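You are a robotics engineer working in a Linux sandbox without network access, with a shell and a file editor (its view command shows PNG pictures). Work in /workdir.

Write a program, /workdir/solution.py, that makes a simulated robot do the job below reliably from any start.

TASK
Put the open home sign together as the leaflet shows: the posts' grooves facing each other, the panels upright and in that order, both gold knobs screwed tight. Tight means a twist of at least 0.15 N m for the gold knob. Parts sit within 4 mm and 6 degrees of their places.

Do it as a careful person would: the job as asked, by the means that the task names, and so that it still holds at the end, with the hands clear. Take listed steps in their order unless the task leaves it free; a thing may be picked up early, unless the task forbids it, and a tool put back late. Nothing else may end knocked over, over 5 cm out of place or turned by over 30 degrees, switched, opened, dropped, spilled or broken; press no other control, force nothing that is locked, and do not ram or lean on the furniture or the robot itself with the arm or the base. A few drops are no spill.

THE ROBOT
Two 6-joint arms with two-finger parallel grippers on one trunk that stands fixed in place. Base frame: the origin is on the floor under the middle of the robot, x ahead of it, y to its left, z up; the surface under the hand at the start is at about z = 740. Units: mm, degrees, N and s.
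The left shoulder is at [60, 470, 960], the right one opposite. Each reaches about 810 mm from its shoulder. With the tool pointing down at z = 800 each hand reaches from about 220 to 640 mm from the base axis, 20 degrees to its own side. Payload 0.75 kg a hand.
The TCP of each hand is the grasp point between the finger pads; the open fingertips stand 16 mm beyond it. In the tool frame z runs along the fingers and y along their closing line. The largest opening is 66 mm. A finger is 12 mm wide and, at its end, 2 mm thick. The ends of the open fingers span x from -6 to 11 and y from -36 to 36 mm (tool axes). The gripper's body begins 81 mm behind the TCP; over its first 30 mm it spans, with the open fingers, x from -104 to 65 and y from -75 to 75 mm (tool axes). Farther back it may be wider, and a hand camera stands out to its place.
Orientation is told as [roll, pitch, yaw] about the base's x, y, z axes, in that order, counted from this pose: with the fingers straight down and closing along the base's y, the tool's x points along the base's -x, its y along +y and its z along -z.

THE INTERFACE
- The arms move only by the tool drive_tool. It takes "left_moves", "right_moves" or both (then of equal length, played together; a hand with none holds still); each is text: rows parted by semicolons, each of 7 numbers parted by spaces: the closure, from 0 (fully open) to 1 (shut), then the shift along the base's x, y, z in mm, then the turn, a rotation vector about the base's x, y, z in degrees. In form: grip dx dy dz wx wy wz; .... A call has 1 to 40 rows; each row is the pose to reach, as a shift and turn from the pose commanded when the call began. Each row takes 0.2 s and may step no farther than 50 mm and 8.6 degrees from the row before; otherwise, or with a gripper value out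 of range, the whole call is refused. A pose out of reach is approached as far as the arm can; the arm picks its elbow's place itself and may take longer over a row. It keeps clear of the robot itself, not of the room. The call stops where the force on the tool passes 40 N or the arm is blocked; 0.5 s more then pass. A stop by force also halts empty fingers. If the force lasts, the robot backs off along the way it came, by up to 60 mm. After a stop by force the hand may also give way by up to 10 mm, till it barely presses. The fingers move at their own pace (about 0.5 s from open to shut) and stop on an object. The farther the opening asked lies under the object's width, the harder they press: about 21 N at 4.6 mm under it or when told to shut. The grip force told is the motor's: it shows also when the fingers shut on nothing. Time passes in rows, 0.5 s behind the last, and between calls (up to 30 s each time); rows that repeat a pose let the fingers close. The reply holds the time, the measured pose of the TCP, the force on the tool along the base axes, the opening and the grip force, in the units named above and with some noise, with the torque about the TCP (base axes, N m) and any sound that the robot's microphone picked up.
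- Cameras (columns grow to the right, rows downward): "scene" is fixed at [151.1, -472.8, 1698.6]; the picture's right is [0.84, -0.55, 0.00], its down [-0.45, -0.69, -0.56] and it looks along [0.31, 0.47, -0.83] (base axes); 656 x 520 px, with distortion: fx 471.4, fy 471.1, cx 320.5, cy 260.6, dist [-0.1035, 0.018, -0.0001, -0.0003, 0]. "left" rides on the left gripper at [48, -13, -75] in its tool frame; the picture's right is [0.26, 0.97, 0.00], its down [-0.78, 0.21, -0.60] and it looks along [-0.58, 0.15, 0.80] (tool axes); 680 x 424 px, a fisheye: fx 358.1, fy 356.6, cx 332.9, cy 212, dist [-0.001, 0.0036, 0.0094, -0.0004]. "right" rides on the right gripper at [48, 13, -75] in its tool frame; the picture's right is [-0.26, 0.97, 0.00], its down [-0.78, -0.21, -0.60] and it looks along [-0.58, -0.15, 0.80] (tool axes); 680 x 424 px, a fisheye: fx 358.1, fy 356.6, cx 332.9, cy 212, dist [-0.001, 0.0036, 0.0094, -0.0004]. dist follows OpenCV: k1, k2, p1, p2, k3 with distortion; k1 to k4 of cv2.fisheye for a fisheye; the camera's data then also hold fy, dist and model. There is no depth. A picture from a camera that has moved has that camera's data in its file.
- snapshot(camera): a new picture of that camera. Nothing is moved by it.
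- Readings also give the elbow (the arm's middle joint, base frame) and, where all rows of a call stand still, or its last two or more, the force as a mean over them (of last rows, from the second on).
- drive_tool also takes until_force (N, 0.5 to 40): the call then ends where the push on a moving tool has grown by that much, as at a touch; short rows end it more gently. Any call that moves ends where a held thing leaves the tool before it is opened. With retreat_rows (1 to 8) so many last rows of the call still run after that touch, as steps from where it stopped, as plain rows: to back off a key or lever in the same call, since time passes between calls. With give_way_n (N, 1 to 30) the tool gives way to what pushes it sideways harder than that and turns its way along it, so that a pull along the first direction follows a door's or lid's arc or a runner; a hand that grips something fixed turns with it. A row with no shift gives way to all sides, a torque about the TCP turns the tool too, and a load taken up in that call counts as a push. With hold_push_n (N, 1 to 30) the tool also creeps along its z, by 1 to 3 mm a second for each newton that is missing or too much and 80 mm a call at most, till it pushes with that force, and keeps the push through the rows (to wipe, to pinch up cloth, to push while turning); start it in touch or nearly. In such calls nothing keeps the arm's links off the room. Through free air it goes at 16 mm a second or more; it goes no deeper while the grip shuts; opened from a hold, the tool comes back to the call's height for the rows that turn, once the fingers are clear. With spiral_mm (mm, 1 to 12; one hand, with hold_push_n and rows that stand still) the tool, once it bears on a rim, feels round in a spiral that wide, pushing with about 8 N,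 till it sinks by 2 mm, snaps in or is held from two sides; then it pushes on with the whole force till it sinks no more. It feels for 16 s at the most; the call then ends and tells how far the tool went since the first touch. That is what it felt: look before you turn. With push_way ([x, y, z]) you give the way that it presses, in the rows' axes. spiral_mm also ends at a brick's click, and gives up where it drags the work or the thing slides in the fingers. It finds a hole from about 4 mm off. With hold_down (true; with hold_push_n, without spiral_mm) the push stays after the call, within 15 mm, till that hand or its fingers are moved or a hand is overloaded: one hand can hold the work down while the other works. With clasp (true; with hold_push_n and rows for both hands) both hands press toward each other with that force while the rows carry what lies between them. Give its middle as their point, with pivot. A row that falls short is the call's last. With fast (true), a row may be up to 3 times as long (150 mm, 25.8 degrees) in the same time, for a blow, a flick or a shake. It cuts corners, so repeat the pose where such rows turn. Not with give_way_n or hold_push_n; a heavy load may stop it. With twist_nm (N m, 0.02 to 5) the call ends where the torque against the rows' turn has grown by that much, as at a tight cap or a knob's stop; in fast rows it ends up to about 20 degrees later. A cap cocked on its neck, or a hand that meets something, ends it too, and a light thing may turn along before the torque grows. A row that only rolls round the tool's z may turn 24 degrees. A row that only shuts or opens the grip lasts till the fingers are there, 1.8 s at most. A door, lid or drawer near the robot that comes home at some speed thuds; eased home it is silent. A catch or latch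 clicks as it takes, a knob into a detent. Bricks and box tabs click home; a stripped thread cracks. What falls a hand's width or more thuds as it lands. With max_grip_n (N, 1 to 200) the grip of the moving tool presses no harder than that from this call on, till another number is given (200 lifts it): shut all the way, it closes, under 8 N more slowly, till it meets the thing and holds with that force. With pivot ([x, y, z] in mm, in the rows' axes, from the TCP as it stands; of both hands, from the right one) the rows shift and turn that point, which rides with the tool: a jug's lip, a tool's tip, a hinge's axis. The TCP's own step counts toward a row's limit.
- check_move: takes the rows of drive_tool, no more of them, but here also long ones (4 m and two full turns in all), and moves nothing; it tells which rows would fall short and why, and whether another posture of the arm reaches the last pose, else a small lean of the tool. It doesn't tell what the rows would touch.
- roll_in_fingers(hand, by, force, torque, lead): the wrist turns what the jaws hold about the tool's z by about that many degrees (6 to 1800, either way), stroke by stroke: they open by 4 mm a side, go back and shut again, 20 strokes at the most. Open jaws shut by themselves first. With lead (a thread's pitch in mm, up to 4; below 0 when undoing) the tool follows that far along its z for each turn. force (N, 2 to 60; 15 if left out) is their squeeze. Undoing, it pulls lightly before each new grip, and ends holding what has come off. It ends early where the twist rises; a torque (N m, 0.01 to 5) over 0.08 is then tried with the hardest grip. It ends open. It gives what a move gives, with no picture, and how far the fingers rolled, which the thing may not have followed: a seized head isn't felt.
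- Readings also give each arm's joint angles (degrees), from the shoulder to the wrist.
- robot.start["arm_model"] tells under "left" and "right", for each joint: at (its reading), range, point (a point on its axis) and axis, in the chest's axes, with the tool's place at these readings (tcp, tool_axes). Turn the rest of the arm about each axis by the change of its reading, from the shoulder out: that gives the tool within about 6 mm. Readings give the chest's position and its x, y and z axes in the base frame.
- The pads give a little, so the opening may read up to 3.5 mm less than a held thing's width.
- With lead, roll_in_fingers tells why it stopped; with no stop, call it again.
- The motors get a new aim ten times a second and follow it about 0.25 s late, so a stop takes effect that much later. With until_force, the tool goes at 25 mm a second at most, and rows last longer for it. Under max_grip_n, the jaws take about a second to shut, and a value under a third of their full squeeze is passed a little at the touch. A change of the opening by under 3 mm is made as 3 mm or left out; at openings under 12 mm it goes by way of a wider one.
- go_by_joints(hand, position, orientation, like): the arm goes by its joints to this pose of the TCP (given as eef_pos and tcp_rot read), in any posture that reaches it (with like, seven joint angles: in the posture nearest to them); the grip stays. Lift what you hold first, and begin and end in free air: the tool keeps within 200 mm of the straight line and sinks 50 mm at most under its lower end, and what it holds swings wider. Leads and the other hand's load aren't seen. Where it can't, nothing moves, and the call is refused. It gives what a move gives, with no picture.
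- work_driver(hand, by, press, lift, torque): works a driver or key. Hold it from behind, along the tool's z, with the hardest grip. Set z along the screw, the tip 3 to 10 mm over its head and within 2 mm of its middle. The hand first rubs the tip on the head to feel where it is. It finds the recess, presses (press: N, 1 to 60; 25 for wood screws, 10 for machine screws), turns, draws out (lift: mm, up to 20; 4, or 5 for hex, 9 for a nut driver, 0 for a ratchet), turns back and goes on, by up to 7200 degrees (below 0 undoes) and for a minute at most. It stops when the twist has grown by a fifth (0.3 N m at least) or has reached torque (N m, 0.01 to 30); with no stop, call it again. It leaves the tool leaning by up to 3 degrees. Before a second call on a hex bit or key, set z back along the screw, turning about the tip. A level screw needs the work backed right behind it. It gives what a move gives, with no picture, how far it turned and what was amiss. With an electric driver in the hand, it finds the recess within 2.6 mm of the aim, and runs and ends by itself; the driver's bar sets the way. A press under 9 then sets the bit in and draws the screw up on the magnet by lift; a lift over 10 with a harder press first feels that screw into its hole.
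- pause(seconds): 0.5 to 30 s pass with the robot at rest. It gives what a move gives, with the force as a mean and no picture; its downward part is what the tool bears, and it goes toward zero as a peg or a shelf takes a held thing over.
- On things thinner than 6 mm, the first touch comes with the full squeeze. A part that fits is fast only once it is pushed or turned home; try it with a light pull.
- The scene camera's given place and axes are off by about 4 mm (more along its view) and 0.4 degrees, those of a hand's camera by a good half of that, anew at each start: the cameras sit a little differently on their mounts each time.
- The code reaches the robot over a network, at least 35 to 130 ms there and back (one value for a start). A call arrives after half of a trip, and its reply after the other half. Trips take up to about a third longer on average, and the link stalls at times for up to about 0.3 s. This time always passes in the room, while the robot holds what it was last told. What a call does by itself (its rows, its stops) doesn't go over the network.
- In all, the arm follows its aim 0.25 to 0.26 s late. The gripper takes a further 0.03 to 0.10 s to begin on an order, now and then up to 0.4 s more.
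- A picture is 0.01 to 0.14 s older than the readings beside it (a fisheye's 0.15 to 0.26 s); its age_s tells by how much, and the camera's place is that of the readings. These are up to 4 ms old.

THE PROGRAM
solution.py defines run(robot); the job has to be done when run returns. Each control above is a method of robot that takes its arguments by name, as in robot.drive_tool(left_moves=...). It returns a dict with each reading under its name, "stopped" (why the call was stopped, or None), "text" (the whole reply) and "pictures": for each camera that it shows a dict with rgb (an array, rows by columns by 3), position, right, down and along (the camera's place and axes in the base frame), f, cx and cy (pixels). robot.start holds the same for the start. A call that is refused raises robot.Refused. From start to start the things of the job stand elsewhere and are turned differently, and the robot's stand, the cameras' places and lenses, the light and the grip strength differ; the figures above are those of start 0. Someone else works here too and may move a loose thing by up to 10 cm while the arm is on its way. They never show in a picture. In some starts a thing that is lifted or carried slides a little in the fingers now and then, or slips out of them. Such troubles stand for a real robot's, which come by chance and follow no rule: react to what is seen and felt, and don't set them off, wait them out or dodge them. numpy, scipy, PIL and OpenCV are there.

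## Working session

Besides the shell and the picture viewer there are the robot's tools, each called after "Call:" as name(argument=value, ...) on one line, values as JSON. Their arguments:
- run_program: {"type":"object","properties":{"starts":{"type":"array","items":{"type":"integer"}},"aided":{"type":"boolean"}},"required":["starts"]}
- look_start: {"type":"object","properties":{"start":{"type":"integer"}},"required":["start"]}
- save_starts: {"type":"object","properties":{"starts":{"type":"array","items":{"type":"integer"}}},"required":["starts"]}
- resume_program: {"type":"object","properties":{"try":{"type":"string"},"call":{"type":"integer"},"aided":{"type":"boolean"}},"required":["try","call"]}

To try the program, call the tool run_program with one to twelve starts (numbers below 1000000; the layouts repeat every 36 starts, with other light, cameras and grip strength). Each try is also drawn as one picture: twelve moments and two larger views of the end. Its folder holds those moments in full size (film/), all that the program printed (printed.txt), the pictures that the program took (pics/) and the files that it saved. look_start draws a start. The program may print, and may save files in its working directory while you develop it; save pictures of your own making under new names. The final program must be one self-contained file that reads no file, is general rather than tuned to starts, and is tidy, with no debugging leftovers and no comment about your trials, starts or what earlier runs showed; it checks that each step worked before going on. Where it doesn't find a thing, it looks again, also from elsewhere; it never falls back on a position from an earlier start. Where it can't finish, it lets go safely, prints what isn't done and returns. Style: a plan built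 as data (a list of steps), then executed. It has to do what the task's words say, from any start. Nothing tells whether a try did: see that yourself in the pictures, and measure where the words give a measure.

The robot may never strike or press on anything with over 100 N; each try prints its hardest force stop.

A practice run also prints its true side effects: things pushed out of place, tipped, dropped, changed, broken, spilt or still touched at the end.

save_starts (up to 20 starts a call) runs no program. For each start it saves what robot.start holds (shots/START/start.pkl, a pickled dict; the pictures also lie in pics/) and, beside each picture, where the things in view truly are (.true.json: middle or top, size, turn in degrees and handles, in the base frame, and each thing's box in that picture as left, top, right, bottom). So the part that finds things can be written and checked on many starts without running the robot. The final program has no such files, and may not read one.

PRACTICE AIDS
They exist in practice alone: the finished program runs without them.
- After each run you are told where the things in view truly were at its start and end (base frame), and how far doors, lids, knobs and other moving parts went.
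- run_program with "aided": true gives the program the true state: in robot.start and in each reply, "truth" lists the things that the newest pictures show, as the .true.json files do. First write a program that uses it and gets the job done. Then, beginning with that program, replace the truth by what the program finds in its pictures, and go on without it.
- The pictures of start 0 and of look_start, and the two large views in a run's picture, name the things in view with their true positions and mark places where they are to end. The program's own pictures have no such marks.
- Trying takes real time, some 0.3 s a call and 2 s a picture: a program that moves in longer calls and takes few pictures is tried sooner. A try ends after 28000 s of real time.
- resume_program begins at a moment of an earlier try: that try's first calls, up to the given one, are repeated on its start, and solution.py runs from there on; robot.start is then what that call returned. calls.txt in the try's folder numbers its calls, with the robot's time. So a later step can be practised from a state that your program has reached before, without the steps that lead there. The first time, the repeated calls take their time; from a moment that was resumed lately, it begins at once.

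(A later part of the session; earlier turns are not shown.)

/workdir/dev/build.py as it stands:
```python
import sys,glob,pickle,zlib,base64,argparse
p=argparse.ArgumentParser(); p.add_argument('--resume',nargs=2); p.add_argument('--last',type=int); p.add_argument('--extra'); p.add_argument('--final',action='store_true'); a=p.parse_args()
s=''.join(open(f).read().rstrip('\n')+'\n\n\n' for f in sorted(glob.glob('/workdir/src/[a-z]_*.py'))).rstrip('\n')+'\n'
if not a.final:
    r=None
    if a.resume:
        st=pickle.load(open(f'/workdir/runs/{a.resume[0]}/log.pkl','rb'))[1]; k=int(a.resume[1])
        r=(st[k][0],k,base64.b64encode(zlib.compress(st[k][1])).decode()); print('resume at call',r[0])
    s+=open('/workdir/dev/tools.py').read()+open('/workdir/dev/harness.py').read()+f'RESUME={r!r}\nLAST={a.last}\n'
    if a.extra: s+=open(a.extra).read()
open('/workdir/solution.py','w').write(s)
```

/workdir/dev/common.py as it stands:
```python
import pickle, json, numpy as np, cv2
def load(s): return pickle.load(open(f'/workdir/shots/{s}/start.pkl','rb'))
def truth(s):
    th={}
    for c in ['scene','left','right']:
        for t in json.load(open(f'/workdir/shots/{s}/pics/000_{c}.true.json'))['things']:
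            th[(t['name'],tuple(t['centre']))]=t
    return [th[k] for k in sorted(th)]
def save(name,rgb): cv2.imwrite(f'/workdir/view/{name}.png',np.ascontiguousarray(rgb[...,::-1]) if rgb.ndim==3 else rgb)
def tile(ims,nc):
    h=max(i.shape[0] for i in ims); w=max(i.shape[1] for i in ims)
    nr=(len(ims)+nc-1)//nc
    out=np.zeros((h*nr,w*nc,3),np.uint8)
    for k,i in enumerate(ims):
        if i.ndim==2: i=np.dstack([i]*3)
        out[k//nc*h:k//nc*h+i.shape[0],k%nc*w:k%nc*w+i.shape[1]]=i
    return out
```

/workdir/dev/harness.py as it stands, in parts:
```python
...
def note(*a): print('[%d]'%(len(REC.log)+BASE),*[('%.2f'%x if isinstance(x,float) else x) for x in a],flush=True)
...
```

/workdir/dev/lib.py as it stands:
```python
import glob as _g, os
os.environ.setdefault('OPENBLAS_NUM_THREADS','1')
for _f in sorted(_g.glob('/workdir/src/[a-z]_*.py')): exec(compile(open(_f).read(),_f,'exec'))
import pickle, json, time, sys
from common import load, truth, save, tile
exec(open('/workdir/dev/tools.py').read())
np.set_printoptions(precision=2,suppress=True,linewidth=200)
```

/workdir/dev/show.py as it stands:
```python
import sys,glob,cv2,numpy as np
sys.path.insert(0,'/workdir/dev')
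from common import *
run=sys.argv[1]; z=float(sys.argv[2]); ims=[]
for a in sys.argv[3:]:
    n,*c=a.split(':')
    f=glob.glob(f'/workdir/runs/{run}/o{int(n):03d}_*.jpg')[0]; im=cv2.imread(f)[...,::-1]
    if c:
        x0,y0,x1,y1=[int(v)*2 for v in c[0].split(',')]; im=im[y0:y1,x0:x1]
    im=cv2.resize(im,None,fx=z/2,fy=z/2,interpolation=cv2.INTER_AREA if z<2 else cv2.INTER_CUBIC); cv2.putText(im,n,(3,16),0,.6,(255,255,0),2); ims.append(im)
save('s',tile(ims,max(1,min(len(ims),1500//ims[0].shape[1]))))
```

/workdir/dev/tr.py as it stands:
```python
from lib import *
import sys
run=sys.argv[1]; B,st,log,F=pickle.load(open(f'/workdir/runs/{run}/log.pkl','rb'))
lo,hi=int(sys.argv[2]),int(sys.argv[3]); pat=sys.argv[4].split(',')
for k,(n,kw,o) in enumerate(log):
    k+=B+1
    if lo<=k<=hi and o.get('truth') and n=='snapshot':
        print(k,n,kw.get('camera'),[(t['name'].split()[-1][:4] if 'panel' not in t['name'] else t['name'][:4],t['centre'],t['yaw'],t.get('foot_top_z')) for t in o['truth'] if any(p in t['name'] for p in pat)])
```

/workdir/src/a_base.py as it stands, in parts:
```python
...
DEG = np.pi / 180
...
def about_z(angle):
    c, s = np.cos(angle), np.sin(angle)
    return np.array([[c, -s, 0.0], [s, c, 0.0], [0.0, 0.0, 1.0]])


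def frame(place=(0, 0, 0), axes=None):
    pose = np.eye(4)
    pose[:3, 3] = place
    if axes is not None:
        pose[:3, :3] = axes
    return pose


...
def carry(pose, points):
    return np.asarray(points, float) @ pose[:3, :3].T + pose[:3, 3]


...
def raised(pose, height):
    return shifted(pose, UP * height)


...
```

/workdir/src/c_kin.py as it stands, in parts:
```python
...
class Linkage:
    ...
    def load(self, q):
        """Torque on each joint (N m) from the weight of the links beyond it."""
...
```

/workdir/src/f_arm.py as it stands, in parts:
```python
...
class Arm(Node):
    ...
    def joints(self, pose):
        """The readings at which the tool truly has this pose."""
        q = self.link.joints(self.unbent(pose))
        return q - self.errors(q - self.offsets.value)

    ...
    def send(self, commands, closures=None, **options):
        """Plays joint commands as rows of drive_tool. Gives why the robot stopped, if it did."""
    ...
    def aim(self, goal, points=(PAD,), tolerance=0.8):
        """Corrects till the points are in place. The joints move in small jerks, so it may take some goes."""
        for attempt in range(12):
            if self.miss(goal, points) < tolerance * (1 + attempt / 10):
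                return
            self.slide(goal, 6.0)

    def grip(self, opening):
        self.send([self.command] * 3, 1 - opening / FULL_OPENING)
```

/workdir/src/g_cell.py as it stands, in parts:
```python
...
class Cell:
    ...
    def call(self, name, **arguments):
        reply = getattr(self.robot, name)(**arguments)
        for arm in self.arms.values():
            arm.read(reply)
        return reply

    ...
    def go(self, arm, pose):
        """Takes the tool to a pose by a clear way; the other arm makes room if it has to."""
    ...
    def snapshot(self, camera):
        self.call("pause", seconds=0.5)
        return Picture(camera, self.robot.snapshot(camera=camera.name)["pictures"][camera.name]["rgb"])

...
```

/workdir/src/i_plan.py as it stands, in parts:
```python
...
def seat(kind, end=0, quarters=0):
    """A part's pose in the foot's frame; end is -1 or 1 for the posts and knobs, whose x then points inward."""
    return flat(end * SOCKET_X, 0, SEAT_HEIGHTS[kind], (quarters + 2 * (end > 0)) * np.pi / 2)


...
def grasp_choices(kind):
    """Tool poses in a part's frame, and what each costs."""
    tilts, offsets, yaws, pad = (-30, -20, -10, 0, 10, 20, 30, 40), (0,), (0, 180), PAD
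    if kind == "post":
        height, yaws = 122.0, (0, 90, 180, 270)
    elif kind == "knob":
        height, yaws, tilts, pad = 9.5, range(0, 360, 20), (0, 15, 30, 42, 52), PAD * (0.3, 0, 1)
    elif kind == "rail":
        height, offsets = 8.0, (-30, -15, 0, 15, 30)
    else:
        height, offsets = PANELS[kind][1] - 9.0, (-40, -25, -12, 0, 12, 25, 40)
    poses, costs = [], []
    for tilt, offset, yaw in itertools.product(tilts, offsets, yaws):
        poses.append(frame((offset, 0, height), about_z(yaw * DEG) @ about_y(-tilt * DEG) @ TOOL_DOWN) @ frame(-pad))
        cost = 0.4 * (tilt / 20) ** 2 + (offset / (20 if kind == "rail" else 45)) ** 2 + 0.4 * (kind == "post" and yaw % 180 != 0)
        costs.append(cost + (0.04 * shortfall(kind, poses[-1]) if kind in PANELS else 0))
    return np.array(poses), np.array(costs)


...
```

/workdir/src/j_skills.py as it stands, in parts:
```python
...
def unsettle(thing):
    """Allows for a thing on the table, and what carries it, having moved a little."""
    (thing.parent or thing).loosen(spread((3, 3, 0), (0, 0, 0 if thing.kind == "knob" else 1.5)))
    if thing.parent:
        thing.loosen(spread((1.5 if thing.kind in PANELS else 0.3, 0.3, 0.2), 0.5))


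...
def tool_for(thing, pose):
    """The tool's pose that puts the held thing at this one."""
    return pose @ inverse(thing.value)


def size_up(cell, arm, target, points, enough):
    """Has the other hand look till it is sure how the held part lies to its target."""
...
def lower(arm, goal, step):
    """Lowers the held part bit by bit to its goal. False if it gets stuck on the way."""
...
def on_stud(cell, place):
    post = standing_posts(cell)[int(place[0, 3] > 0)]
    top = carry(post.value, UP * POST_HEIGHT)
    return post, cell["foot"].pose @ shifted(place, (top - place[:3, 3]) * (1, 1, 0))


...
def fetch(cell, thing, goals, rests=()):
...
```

```bash
cd /workdir; head -40 runs/016_start15/printed.txt | cut -c1-200; python dev/tr.py 016_start15 300 355 grooved,rail,knob,foot | cut -c1-420|tail -4; python - <<'E'
import pickle
B,st,log,F=pickle.load(open('/workdir/runs/016_start15/log.pkl','rb'))
for k in (350,353,354,355):
    n,kw,o=log[k-B-1]; print(k,n,{a:b for a,b in o.items() if a.startswith('left') or a in('stopped','time_s')})
print(log[353-B-1][2]['text'])
print([t for t in log[-1][2]['truth'] if 'knob' in t['name']])
E
ls runs/016_start15/film runs/016_start15
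```

```text
[262] STEP 6 across_step rail
[262] move rail 0.82 left arm tilt 10.00 [ 3.7  0.  15.8]
[274] gripped rail 24.80 0.93
[278] left err -0.3,1.2,1.1 zspan 13.1/14 True
[281] jolted blue panel Match(points=19, share=0.21052631578947367) Match(points=17, share=0.7647058823529411) [ 0.   3.   6.4 -0.1  0.2 -0.6]
[281] right err 0.6,-0.1,0.9 zspan 13.3/14 True
[281] astray right [second knob] seen 8
[281] view rail True 1.21
[284] jolted white panel Match(points=54, share=0.5370370370370371) Match(points=27, share=1.0) [ 0.  -0.9 -3.9  1.  -0.   0.1]
[284] right err 0.3,-0.5,1.0 zspan 12.8/12 True
[284] view rail True 0.79
[287] right err 0.3,-0.6,0.4 zspan 12.4/13 True
[287] view rail True 0.78
[290] right err 0.2,-0.4,1.3 zspan 12.3/12 True
[290] astray right [red panel] seen 7
[290] view rail True 0.61
[293] right err 0.1,-0.5,0.6 zspan 12.3/13 True
[293] astray right [red panel] seen 7
[293] view rail True 0.54
[297] aimed [ 0.2  0.  19.   0.   0.  -0.2]
[299] right err 0.5,-0.2,1.1 zspan 12.1/12 True
[300] lower 14.03 [ 0.   0.7 -0.4  0.  -0.1  0.2]
[301] lower 9.02 [-0.7  1.3 -0.3  0.3  0.1  0.1]
[302] lower 4.01 [-0.2  0.9 -1.8 -0.1 -0.1  0. ]
[303] lower -1.00 [ 0.2  0.   3.1 -0.2 -0.3  0. ]
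[303] lowered 0 True [ 0.3 -0.   2.1 -0.2 -0.3  0. ]
[305] right err 0.4,-0.3,1.0 zspan 12.9/14 True
[312] placed [-0.4 -0.5 -1.7  0.3  0.2  0.1]
[312] cpu 9 t 663
[312] STEP 7 knob_step second knob -1
[312] move second knob 0.00 left arm tilt 0.00 [ 1.5  0.  16.5]
[322] gripped second knob 23.20 0.18
[326] left err 0.6,-0.1,0.9 zspan 29.0/29 True
[329] jolted blue panel Match(points=43, share=0.5116279069767442) Match(points=88, share=0.9659090909090909) [ -0.1  -2.7 -10.4   5.4  -0.4   0.5]
[329] right err 0.6,-0.0,1.2 zspan 29.0/30 False
[329] astray right [second knob] seen 7
[329] view second knob False 0.47
[332] right err 0.0,-0.7,1.8 zspan 29.4/30 True
[332] view second knob True 0.40
[335] right err -0.0,-0.6,1.9 zspan 29.3/29 True
338 snapshot right [('foot', [365.0, -29.0, 752.0], -63.0, [740.0, 764.0]), ('post', [319.0, 61.0, 834.0], -63.0, [746.0, 921.0]), ('post', [409.0, -118.0, 833.0], 117.0, [746.0, 921.0]), ('rail', [364.0, -29.0, 907.0], -63.0, [901.0, 913.0]), ('knob', [319.0, 60.0, 946.0], -51.0, [932.0, 961.0]), ('knob', [501.0, 78.0, 754.0], -98.0, [740.0, 769.0])]
341 snapshot right [('foot', [365.0, -29.0, 752.0], -63.0, [740.0, 764.0]), ('post', [319.0, 61.0, 834.0], -63.0, [746.0, 921.0]), ('post', [409.0, -118.0, 833.0], 117.0, [746.0, 921.0]), ('rail', [364.0, -29.0, 907.0], -63.0, [901.0, 913.0]), ('knob', [319.0, 60.0, 946.0], -51.0, [932.0, 961.0]), ('knob', [501.0, 78.0, 754.0], -98.0, [740.0, 769.0])]
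347 snapshot right [('foot', [365.0, -29.0, 752.0], -63.0, [740.0, 764.0]), ('post', [319.0, 61.0, 834.0], -63.0, [746.0, 921.0]), ('post', [409.0, -118.0, 833.0], 117.0, [746.0, 921.0]), ('rail', [364.0, -29.0, 907.0], -63.0, [901.0, 913.0]), ('knob', [320.0, 61.0, 937.0], -51.0, [923.0, 952.0]), ('knob', [501.0, 78.0, 754.0], -98.0, [740.0, 769.0])]
352 snapshot right [('foot', [365.0, -29.0, 752.0], -63.0, [740.0, 764.0]), ('post', [320.0, 60.0, 833.0], -63.0, [746.0, 921.0]), ('post', [410.0, -119.0, 834.0], 117.0, [746.0, 921.0]), ('rail', [365.0, -30.0, 907.0], -63.0, [901.0, 913.0]), ('knob', [320.0, 60.0, 933.0], -50.0, [919.0, 948.0]), ('knob', [501.0, 78.0, 754.0], -98.0, [740.0, 769.0])]
350 drive_tool {'stopped': None, 'time_s': 735.0, 'left_eef_pos': [322.8, 69.3, 937.8], 'left_tcp_rot': [-5.6, 1.3, -63.1], 'left_contact_force': [-1.2, 1.9, 9.2], 'left_mean force': [-0.88, 2.37, 8.88], 'left_torque': [0.34, 0.14, -0.06], 'left_gripper_width': 23.2, 'left_grasp_force': 32.8, 'left_joint angles': [54.5, 27.8, 0.0, 74.0, 5.4, 80.5, -9.6], 'left_elbow': [172.0, 312.9, 1198.0], "left joints allow a turn about the tool's z of": [160.0, -180.0]}
353 roll_in_fingers {'stopped': None, 'time_s': 808.9, 'left_eef_pos': [316.8, 66.5, 929.0], 'left_tcp_rot': [3.7, -4.0, 129.6], 'left_contact_force': [-3.7, 6.3, 0.8], 'left_mean force': [-2.96, 4.81, 1.56], 'left_torque': [-0.08, -0.11, 0.0], 'left_gripper_width': 66.0, 'left_grasp_force': 0.1, 'left_joint angles': [55.8, 29.1, 0.0, 73.5, 4.1, 81.0, -175.3], 'left_elbow': [171.0, 305.9, 1193.0]}
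354 roll_in_fingers {'stopped': 'the arm has no room for the strokes', 'time_s': 838.6, 'left_eef_pos': [308.5, 63.9, 928.1], 'left_tcp_rot': [3.4, -4.6, 128.2], 'left_contact_force': [-3.5, 6.2, -0.1], 'left_torque': [0.07, 0.05, 0.0], 'left_gripper_width': 25.6, 'left_grasp_force': 18.4, 'left_joint angles': [56.9, 29.1, 0.0, 73.6, 3.8, 81.5, -175.4], 'left_elbow': [167.8, 304.0, 1193.0]}
355 drive_tool {'stopped': None, 'time_s': 839.9, 'left_eef_pos': [308.6, 63.8, 928.2], 'left_tcp_rot': [3.4, -4.6, 128.2], 'left_contact_force': [-2.3, 3.6, -0.3], 'left_mean force': [-1.95, 3.64, -0.31], 'left_torque': [0.24, 0.09, -0.01], 'left_gripper_width': 49.6, 'left_grasp_force': 0.1, 'left_joint angles': [56.9, 29.1, 0.0, 73.6, 3.8, 81.5, -175.4], 'left_elbow': [167.8, 304.0, 1193.0], "left joints allow a turn about the tool's z of": [0.0, -350.0]}
time_s: 808.9
left_eef_pos: [316.8, 66.5, 929.0]
left_tcp_rot: [3.7, -4.0, 129.6]
left_contact_force: [-3.7, 6.3, 0.8]
left_mean force: [-2.96, 4.81, 1.56]
left_torque: [-0.08, -0.11, 0.0]
left_gripper_width: 66.0
left_grasp_force: 0.1
left_joint angles: [55.8, 29.1, 0.0, 73.5, 4.1, 81.0, -175.3]
left_elbow: [171.0, 305.9, 1193.0]
right_eef_pos: [138.5, -15.6, 954.9]
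right_tcp_rot: [0.3, -28.9, 17.1]
right_contact_force: [1.1, -0.3, -0.5]
right_mean force: [-0.04, -0.94, -0.96]
right_torque: [0.16, -0.02, 0.1]
right_gripper_width: 29.6
right_grasp_force: 0.2
right_joint angles: [91.8, 16.6, 0.0, 93.0, -30.7, 65.2, 86.4]
right_elbow: [56.0, -327.3, 1230.9]
chest position: [-0.0, -0.2, 960.1]
chest axes: [[1.0, 0.0, 0.0], [0.0, 1.0, 0.0], [0.0, 0.0, 1.0]]
fingers rolled: 143.0
strokes: 5
[{'name': 'gold knob', 'centre': [306.0, 51.0, 933.0], 'size': [25.0, 25.0, 29.0], 'yaw': -168.0, 'tilt': 0, 'foot_top_z': [919.0, 948.0]}, {'name': 'gold knob', 'centre': [501.0, 78.0, 754.0], 'size': [25.0, 25.0, 29.0], 'yaw': -98.0, 'tilt': 0, 'foot_top_z': [740.0, 769.0]}]
runs/016_start15:
calls.txt
film
film.png
log.pkl
o267_left.jpg
o278_left.jpg
o281_right.jpg
o284_right.jpg
o287_right.jpg
o290_right.jpg
o293_right.jpg
o299_right.jpg
o305_right.jpg
o310_right.jpg
o312_left.jpg
o317_left.jpg
o326_left.jpg
o329_right.jpg
o332_right.jpg
o335_right.jpg
o338_right.jpg
o341_right.jpg
o347_right.jpg
o352_right.jpg
pics
printed.txt
solution.py

runs/016_start15/film:
00_381s.png
01_402s.png
02_451s.png
03_475s.png
04_500s.png
05_527s.png
06_587s.png
07_619s.png
08_653s.png
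09_688s.png
10_809s.png
11_840s.png
```

View /workdir/runs/016_start15/film.png

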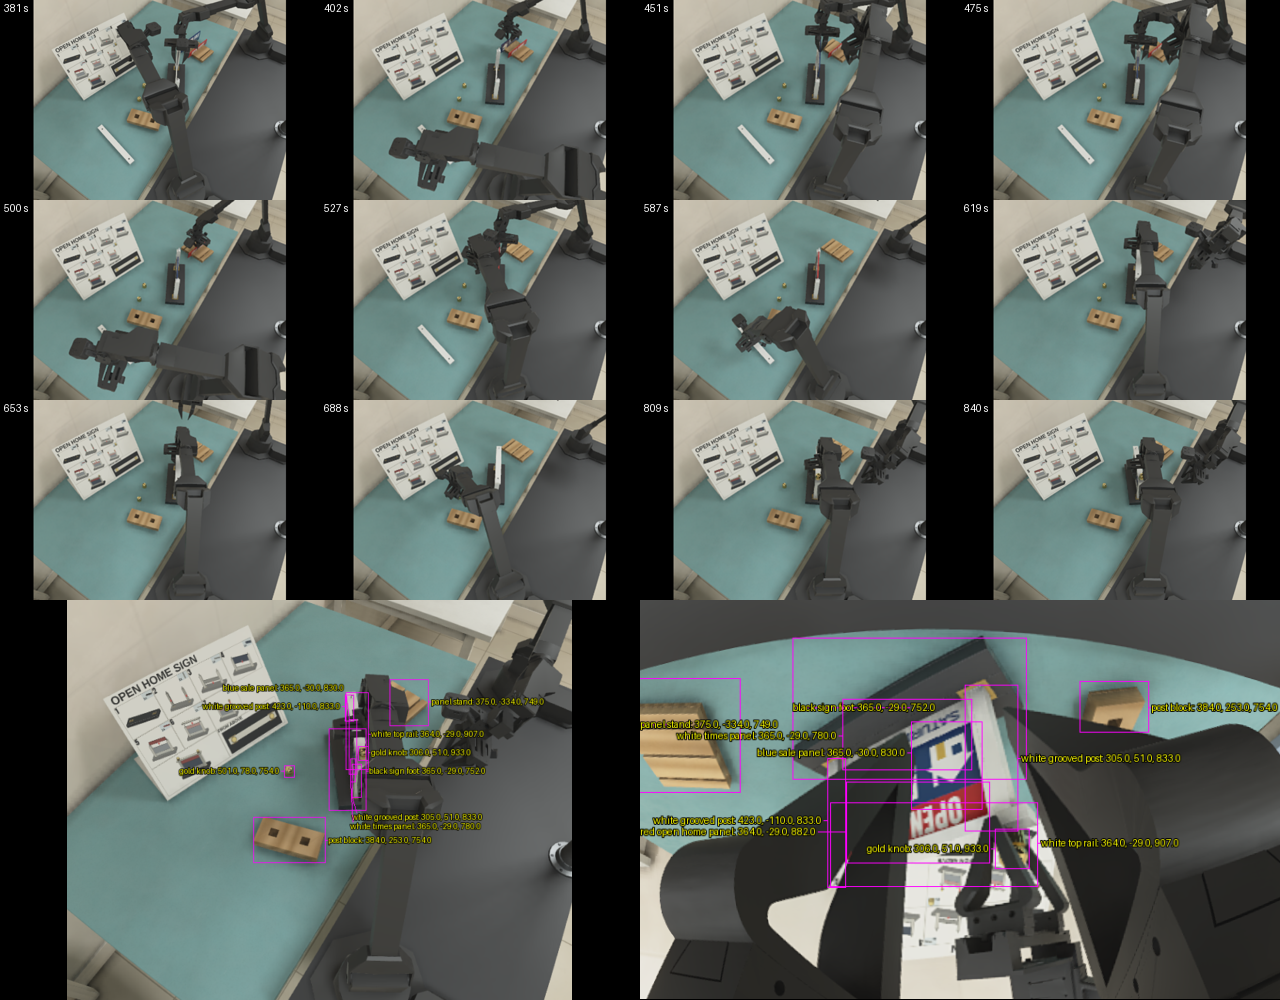

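```bash
cd /workdir; cat > /tmp/x1.py <<'E'
def tr(cell):
    REC.snapshot(camera="scene") if 0 else REC.snapshot(camera="right")
    return [(t['name'][-4:],t['centre'],t['yaw'],t['foot_top_z'][0]) for t in REC.truth if 'foot' in t['name'] or 'knob' in t['name'] and t['centre'][2]>800]
def k1(cell,name,end):
    foot=cell["foot"]; place=seat("knob",end)
    move = fetch(cell, cell[name], [foot.pose @ place]); arm=move.arm
    knob, points = arm.held, np.zeros((1, 3))
    q=arm.joints(tool_for(knob, raised(on_stud(cell, place)[1], 16)))
    place=place@frame(axes=about_z(q[5]+160*DEG))
    cell.go(arm, tool_for(knob, raised(on_stud(cell, place)[1], 20))); note(arm.q/DEG)
    unsettle(foot)
    size_up(cell, arm, [on_stud(cell, place)[0]], points, 0.45)
    arm.aim(tool_for(knob, raised(on_stud(cell, place)[1], 12)), carry(knob.value, points), 0.5)
    left = lower(arm, raised(on_stud(cell, place)[1],5), 4)
    note(tr(cell), knob.value[:3,3])
def roll(arm,to,step,**kw):
    n=int(abs(to-arm.command[5])/step)+1
    return arm.send([np.r_[arm.command[:5],a] for a in np.linspace(arm.command[5],to,n+1)[1:]],**kw)
def k2(cell):
    arm=cell.arms["left"]; knob=arm.held
    for k in range(9):
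        c=arm.command.copy()
        stop=roll(arm,163*DEG,8*DEG,twist_nm=0.3)
        o=REC.log[-1][2]
        note('stroke',k,stop,arm.q[5]/DEG,o['left_torque'],o['left_grasp_force'],arm.opening,arm.place,tr(cell))
        if stop: break
        arm.grip(40); roll(arm,-163*DEG,20*DEG)
        if k in (1,3): arm.aim(raised(arm.pose,-2.5))
        arm.grip(0)
    for k in range(2):
        note(cell.call("pause",seconds=1)['left_torque'])
        arm.command=np.r_[c[:5],arm.q[5]]
        for j in range(8):
            roll(arm,arm.command[5]+1.5*DEG,1*DEG); o=REC.log[-1][2]
            note(o['left_torque'],(arm.command[5]-arm.q[5])/DEG,arm.q[5]/DEG)
        note(tr(cell))
def steps(cell):
    return [None]*7+[(k1,"second knob",-1),(k2,)]
E
sed -i 's/PAD \* (0.3, 0, 1)/PAD * (0, 0, 1)/' src/i_plan.py
python dev/build.py --resume 016_start15 7 --extra /tmp/x1.py
```

```text
resume at call 312
```

Call:
resume_program(try="016_start15", call=312, aided=true)

```text
start 15: the program ran to its end; ended at 863 s after 108 calls; force stops 0; side effects: sign knob0 is still touched; picture: runs/017_start15/film.png
truly, at the start (base frame, mm): black sign foot middle [364.0, -29.0, 752.0], turned -63.0 degrees; white grooved post middle [346.0, 242.0, 833.0], turned -75.0 degrees; white grooved post middle [423.0, 263.0, 833.0], turned -75.0 degrees; white times panel middle [316.0, -322.0, 764.0], turned -102.0 degrees; blue sale panel middle [434.0, -347.0, 782.0], turned -102.0 degrees; red open home panel middle [375.0, -334.0, 766.0], turned -102.0 degrees; white top rail middle [433.0, 428.0, 746.0], turned -14.0 degrees; gold knob middle [476.0, 166.0, 754.0], turned 12.0 degrees; gold knob middle [501.0, 78.0, 754.0], turned -98.0 degrees; post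 block middle [384.0, 252.0, 754.0], turned -75.0 degrees; panel stand middle [375.0, -334.0, 749.0], turned -102.0 degrees; sign leaflet middle [759.0, 97.0, 873.0], turned -106.0 degrees
truly, at the end (base frame, mm): black sign foot middle [364.0, -29.0, 752.0], turned -63.0 degrees; white grooved post middle [321.0, 62.0, 834.0], turned -65.0 degrees; white grooved post middle [408.0, -118.0, 834.0], turned 117.0 degrees; white times panel middle [364.0, -28.0, 780.0], turned 116.0 degrees; blue sale panel middle [364.0, -28.0, 830.0], turned 116.0 degrees; red open home panel middle [364.0, -27.0, 882.0], turned 115.0 degrees; white top rail middle [365.0, -28.0, 908.0], turned -65.0 degrees; gold knob middle [323.0, 63.0, 928.0], turned 85.0 degrees; gold knob middle [501.0, 78.0, 754.0], turned -98.0 degrees; post block middle [384.0, 253.0, 754.0], turned -75.0 degrees; panel stand middle [375.0, -334.0, 749.0], turned -102.0 degrees; sign leaflet middle [759.0, 97.0, 873.0], turned -106.0 degrees
n 29.3/29 True
[335] view second knob True 0.39
[341] lower 3.09 [-1.5 -0.4 -1.2 -0.   0.3  0. ]
[342] lower -1.00 [ 0.2 -0.1  0.6 -0.1 -0.1 -0. ]
[343] [('foot', [365.0, -29.0, 752.0], -63.0, 740.0), ('knob', [320.0, 61.0, 933.0], 118.0, 919.0)] [ 0.6 -0.  16.2]
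[343] cpu 6 t 728
[343] STEP 8 k2
[347] stroke 0 None 162.57 [-0.07, 0.01, 0.06] 29.70 22.40 [323.7  63.6 935.6] [('foot', [365.0, -29.0, 752.0], -63.0, 740.0), ('knob', [320.0, 62.0, 933.0], 163.0, 918.0)]
[356] stroke 1 None 162.66 [0.18, -0.09, 0.01] 32.90 23.20 [324.3  65.  933.6] [('foot', [365.0, -29.0, 752.0], -63.0, 740.0), ('knob', [322.0, 62.0, 932.0], -159.0, 917.0)]
[365] stroke 2 None 162.70 [0.22, 0.32, 0.05] 32.50 24.00 [324.6  64.8 932.1] [('foot', [364.0, -29.0, 752.0], -63.0, 740.0), ('knob', [322.0, 62.0, 931.0], -124.0, 916.0)]
[374] stroke 3 None 162.61 [-0.04, 0.03, 0.09] 33.50 23.60 [324.3  65.6 930.8] [('foot', [364.0, -29.0, 752.0], -63.0, 740.0), ('knob', [323.0, 62.0, 930.0], -91.0, 916.0)]
[383] stroke 4 None 162.95 [-0.02, -0.26, 0.0] 32.90 22.00 [325.1  64.7 931. ] [('foot', [364.0, -29.0, 752.0], -63.0, 740.0), ('knob', [323.0, 62.0, 929.0], -59.0, 914.0)]
[392] stroke 5 None 162.77 [-0.1, 0.0, 0.04] 33.30 22.40 [325.2  64.9 931.5] [('foot', [364.0, -29.0, 752.0], -63.0, 740.0), ('knob', [324.0, 61.0, 929.0], -15.0, 914.0)]
[400] stroke 6 stopped in row 17 (left hand): the torque grew by the amount asked; the commanded pose is now the measured one 102.03 [-0.15, -0.15, -0.03] 32.60 22.40 [324.7  65.1 930.8] [('foot', [364.0, -29.0, 752.0], -63.0, 740.0), ('knob', [324.0, 64.0, 928.0], 94.0, 913.0)]
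[401] [-0.12, -0.19, -0.05]
[402] [0.32, 0.19, -0.02] 0.62 102.81
[403] [0.32, 0.14, 0.13] 1.42 103.51
[404] [0.08, -0.12, 0.38] 2.46 103.96
[405] [0.05, -0.04, 0.54] 3.57 104.36
[406] [-0.05, -0.2, 0.59] 3.98 105.44
[407] [-0.28, -0.24, 0.6] 4.09 106.84
[408] [-0.12, -0.16, 0.65] 4.24 108.18
[409] [-0.19, -0.23, 0.65] 4.47 109.46
[410] [('foot', [364.0, -29.0, 752.0], -63.0, 740.0), ('knob', [324.0, 64.0, 928.0], 87.0, 913.0)]
[411] [-0.01, -0.1, 0.54]
[412] [0.04, -0.11, 0.6] 0.11 111.36
[413] [-0.09, -0.23, 0.6] 0.12 112.85
[414] [0.02, -0.12, 0.54] -0.26 114.73
[415] [-0.07, -0.14, 0.54] -0.24 116.21
[416] [0.02, -0.07, 0.51] -0.58 118.05
[417] [0.03, -0.07, 0.48] -0.69 119.66
[418] [0.08, -0.06, 0.46] -0.80 121.27
[419] [0.06, -0.03, 0.38] -0.92 122.89
[420] [('foot', [364.0, -29.0, 752.0], -63.0, 740.0), ('knob', [323.0, 63.0, 928.0], 85.0, 913.0)]
[420] cpu 1 t 863
```

```bash
cd /workdir; grep -i -m3 "sound\|crack\|click" runs/017_start15/calls.txt; python - <<'E'
import pickle,glob
for r in ['013_start15','014_start15','015_start15','016_start15','017_start15']:
    B,st,log,F=pickle.load(open(f'/workdir/runs/{r}/log.pkl','rb'))
    print(r,{k for n,kw,o in log for k in o if not k.startswith(('left_','right_','chest'))})
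    for k,(n,kw,o) in enumerate(log):
        if 'sound' in o['text'].lower(): print(k+B+1,[l for l in o['text'].split('\n') if 'sound' in l.lower()])
E
python dev/show.py 014_start15 1 136 139 142 148 156 167
```

```text
013_start15 {'taken', 'text', 'truth', 'stopped', 'pictures', 'time_s', "right joints allow a turn about the tool's z of", "left joints allow a turn about the tool's z of"}
014_start15 {'taken', 'text', 'truth', 'stopped', 'pictures', 'time_s', "right joints allow a turn about the tool's z of", "left joints allow a turn about the tool's z of"}
015_start15 {'taken', 'text', 'truth', 'stopped', 'pictures', 'time_s', "right joints allow a turn about the tool's z of", "left joints allow a turn about the tool's z of"}
016_start15 {'strokes', 'taken', 'text', 'truth', 'stopped', 'pictures', 'time_s', 'fingers rolled', "right joints allow a turn about the tool's z of", "left joints allow a turn about the tool's z of"}
017_start15 {'taken', 'text', 'truth', 'stopped', 'pictures', 'stopped in row 17 (left hand)', 'time_s', "right joints allow a turn about the tool's z of", "left joints allow a turn about the tool's z of"}
```

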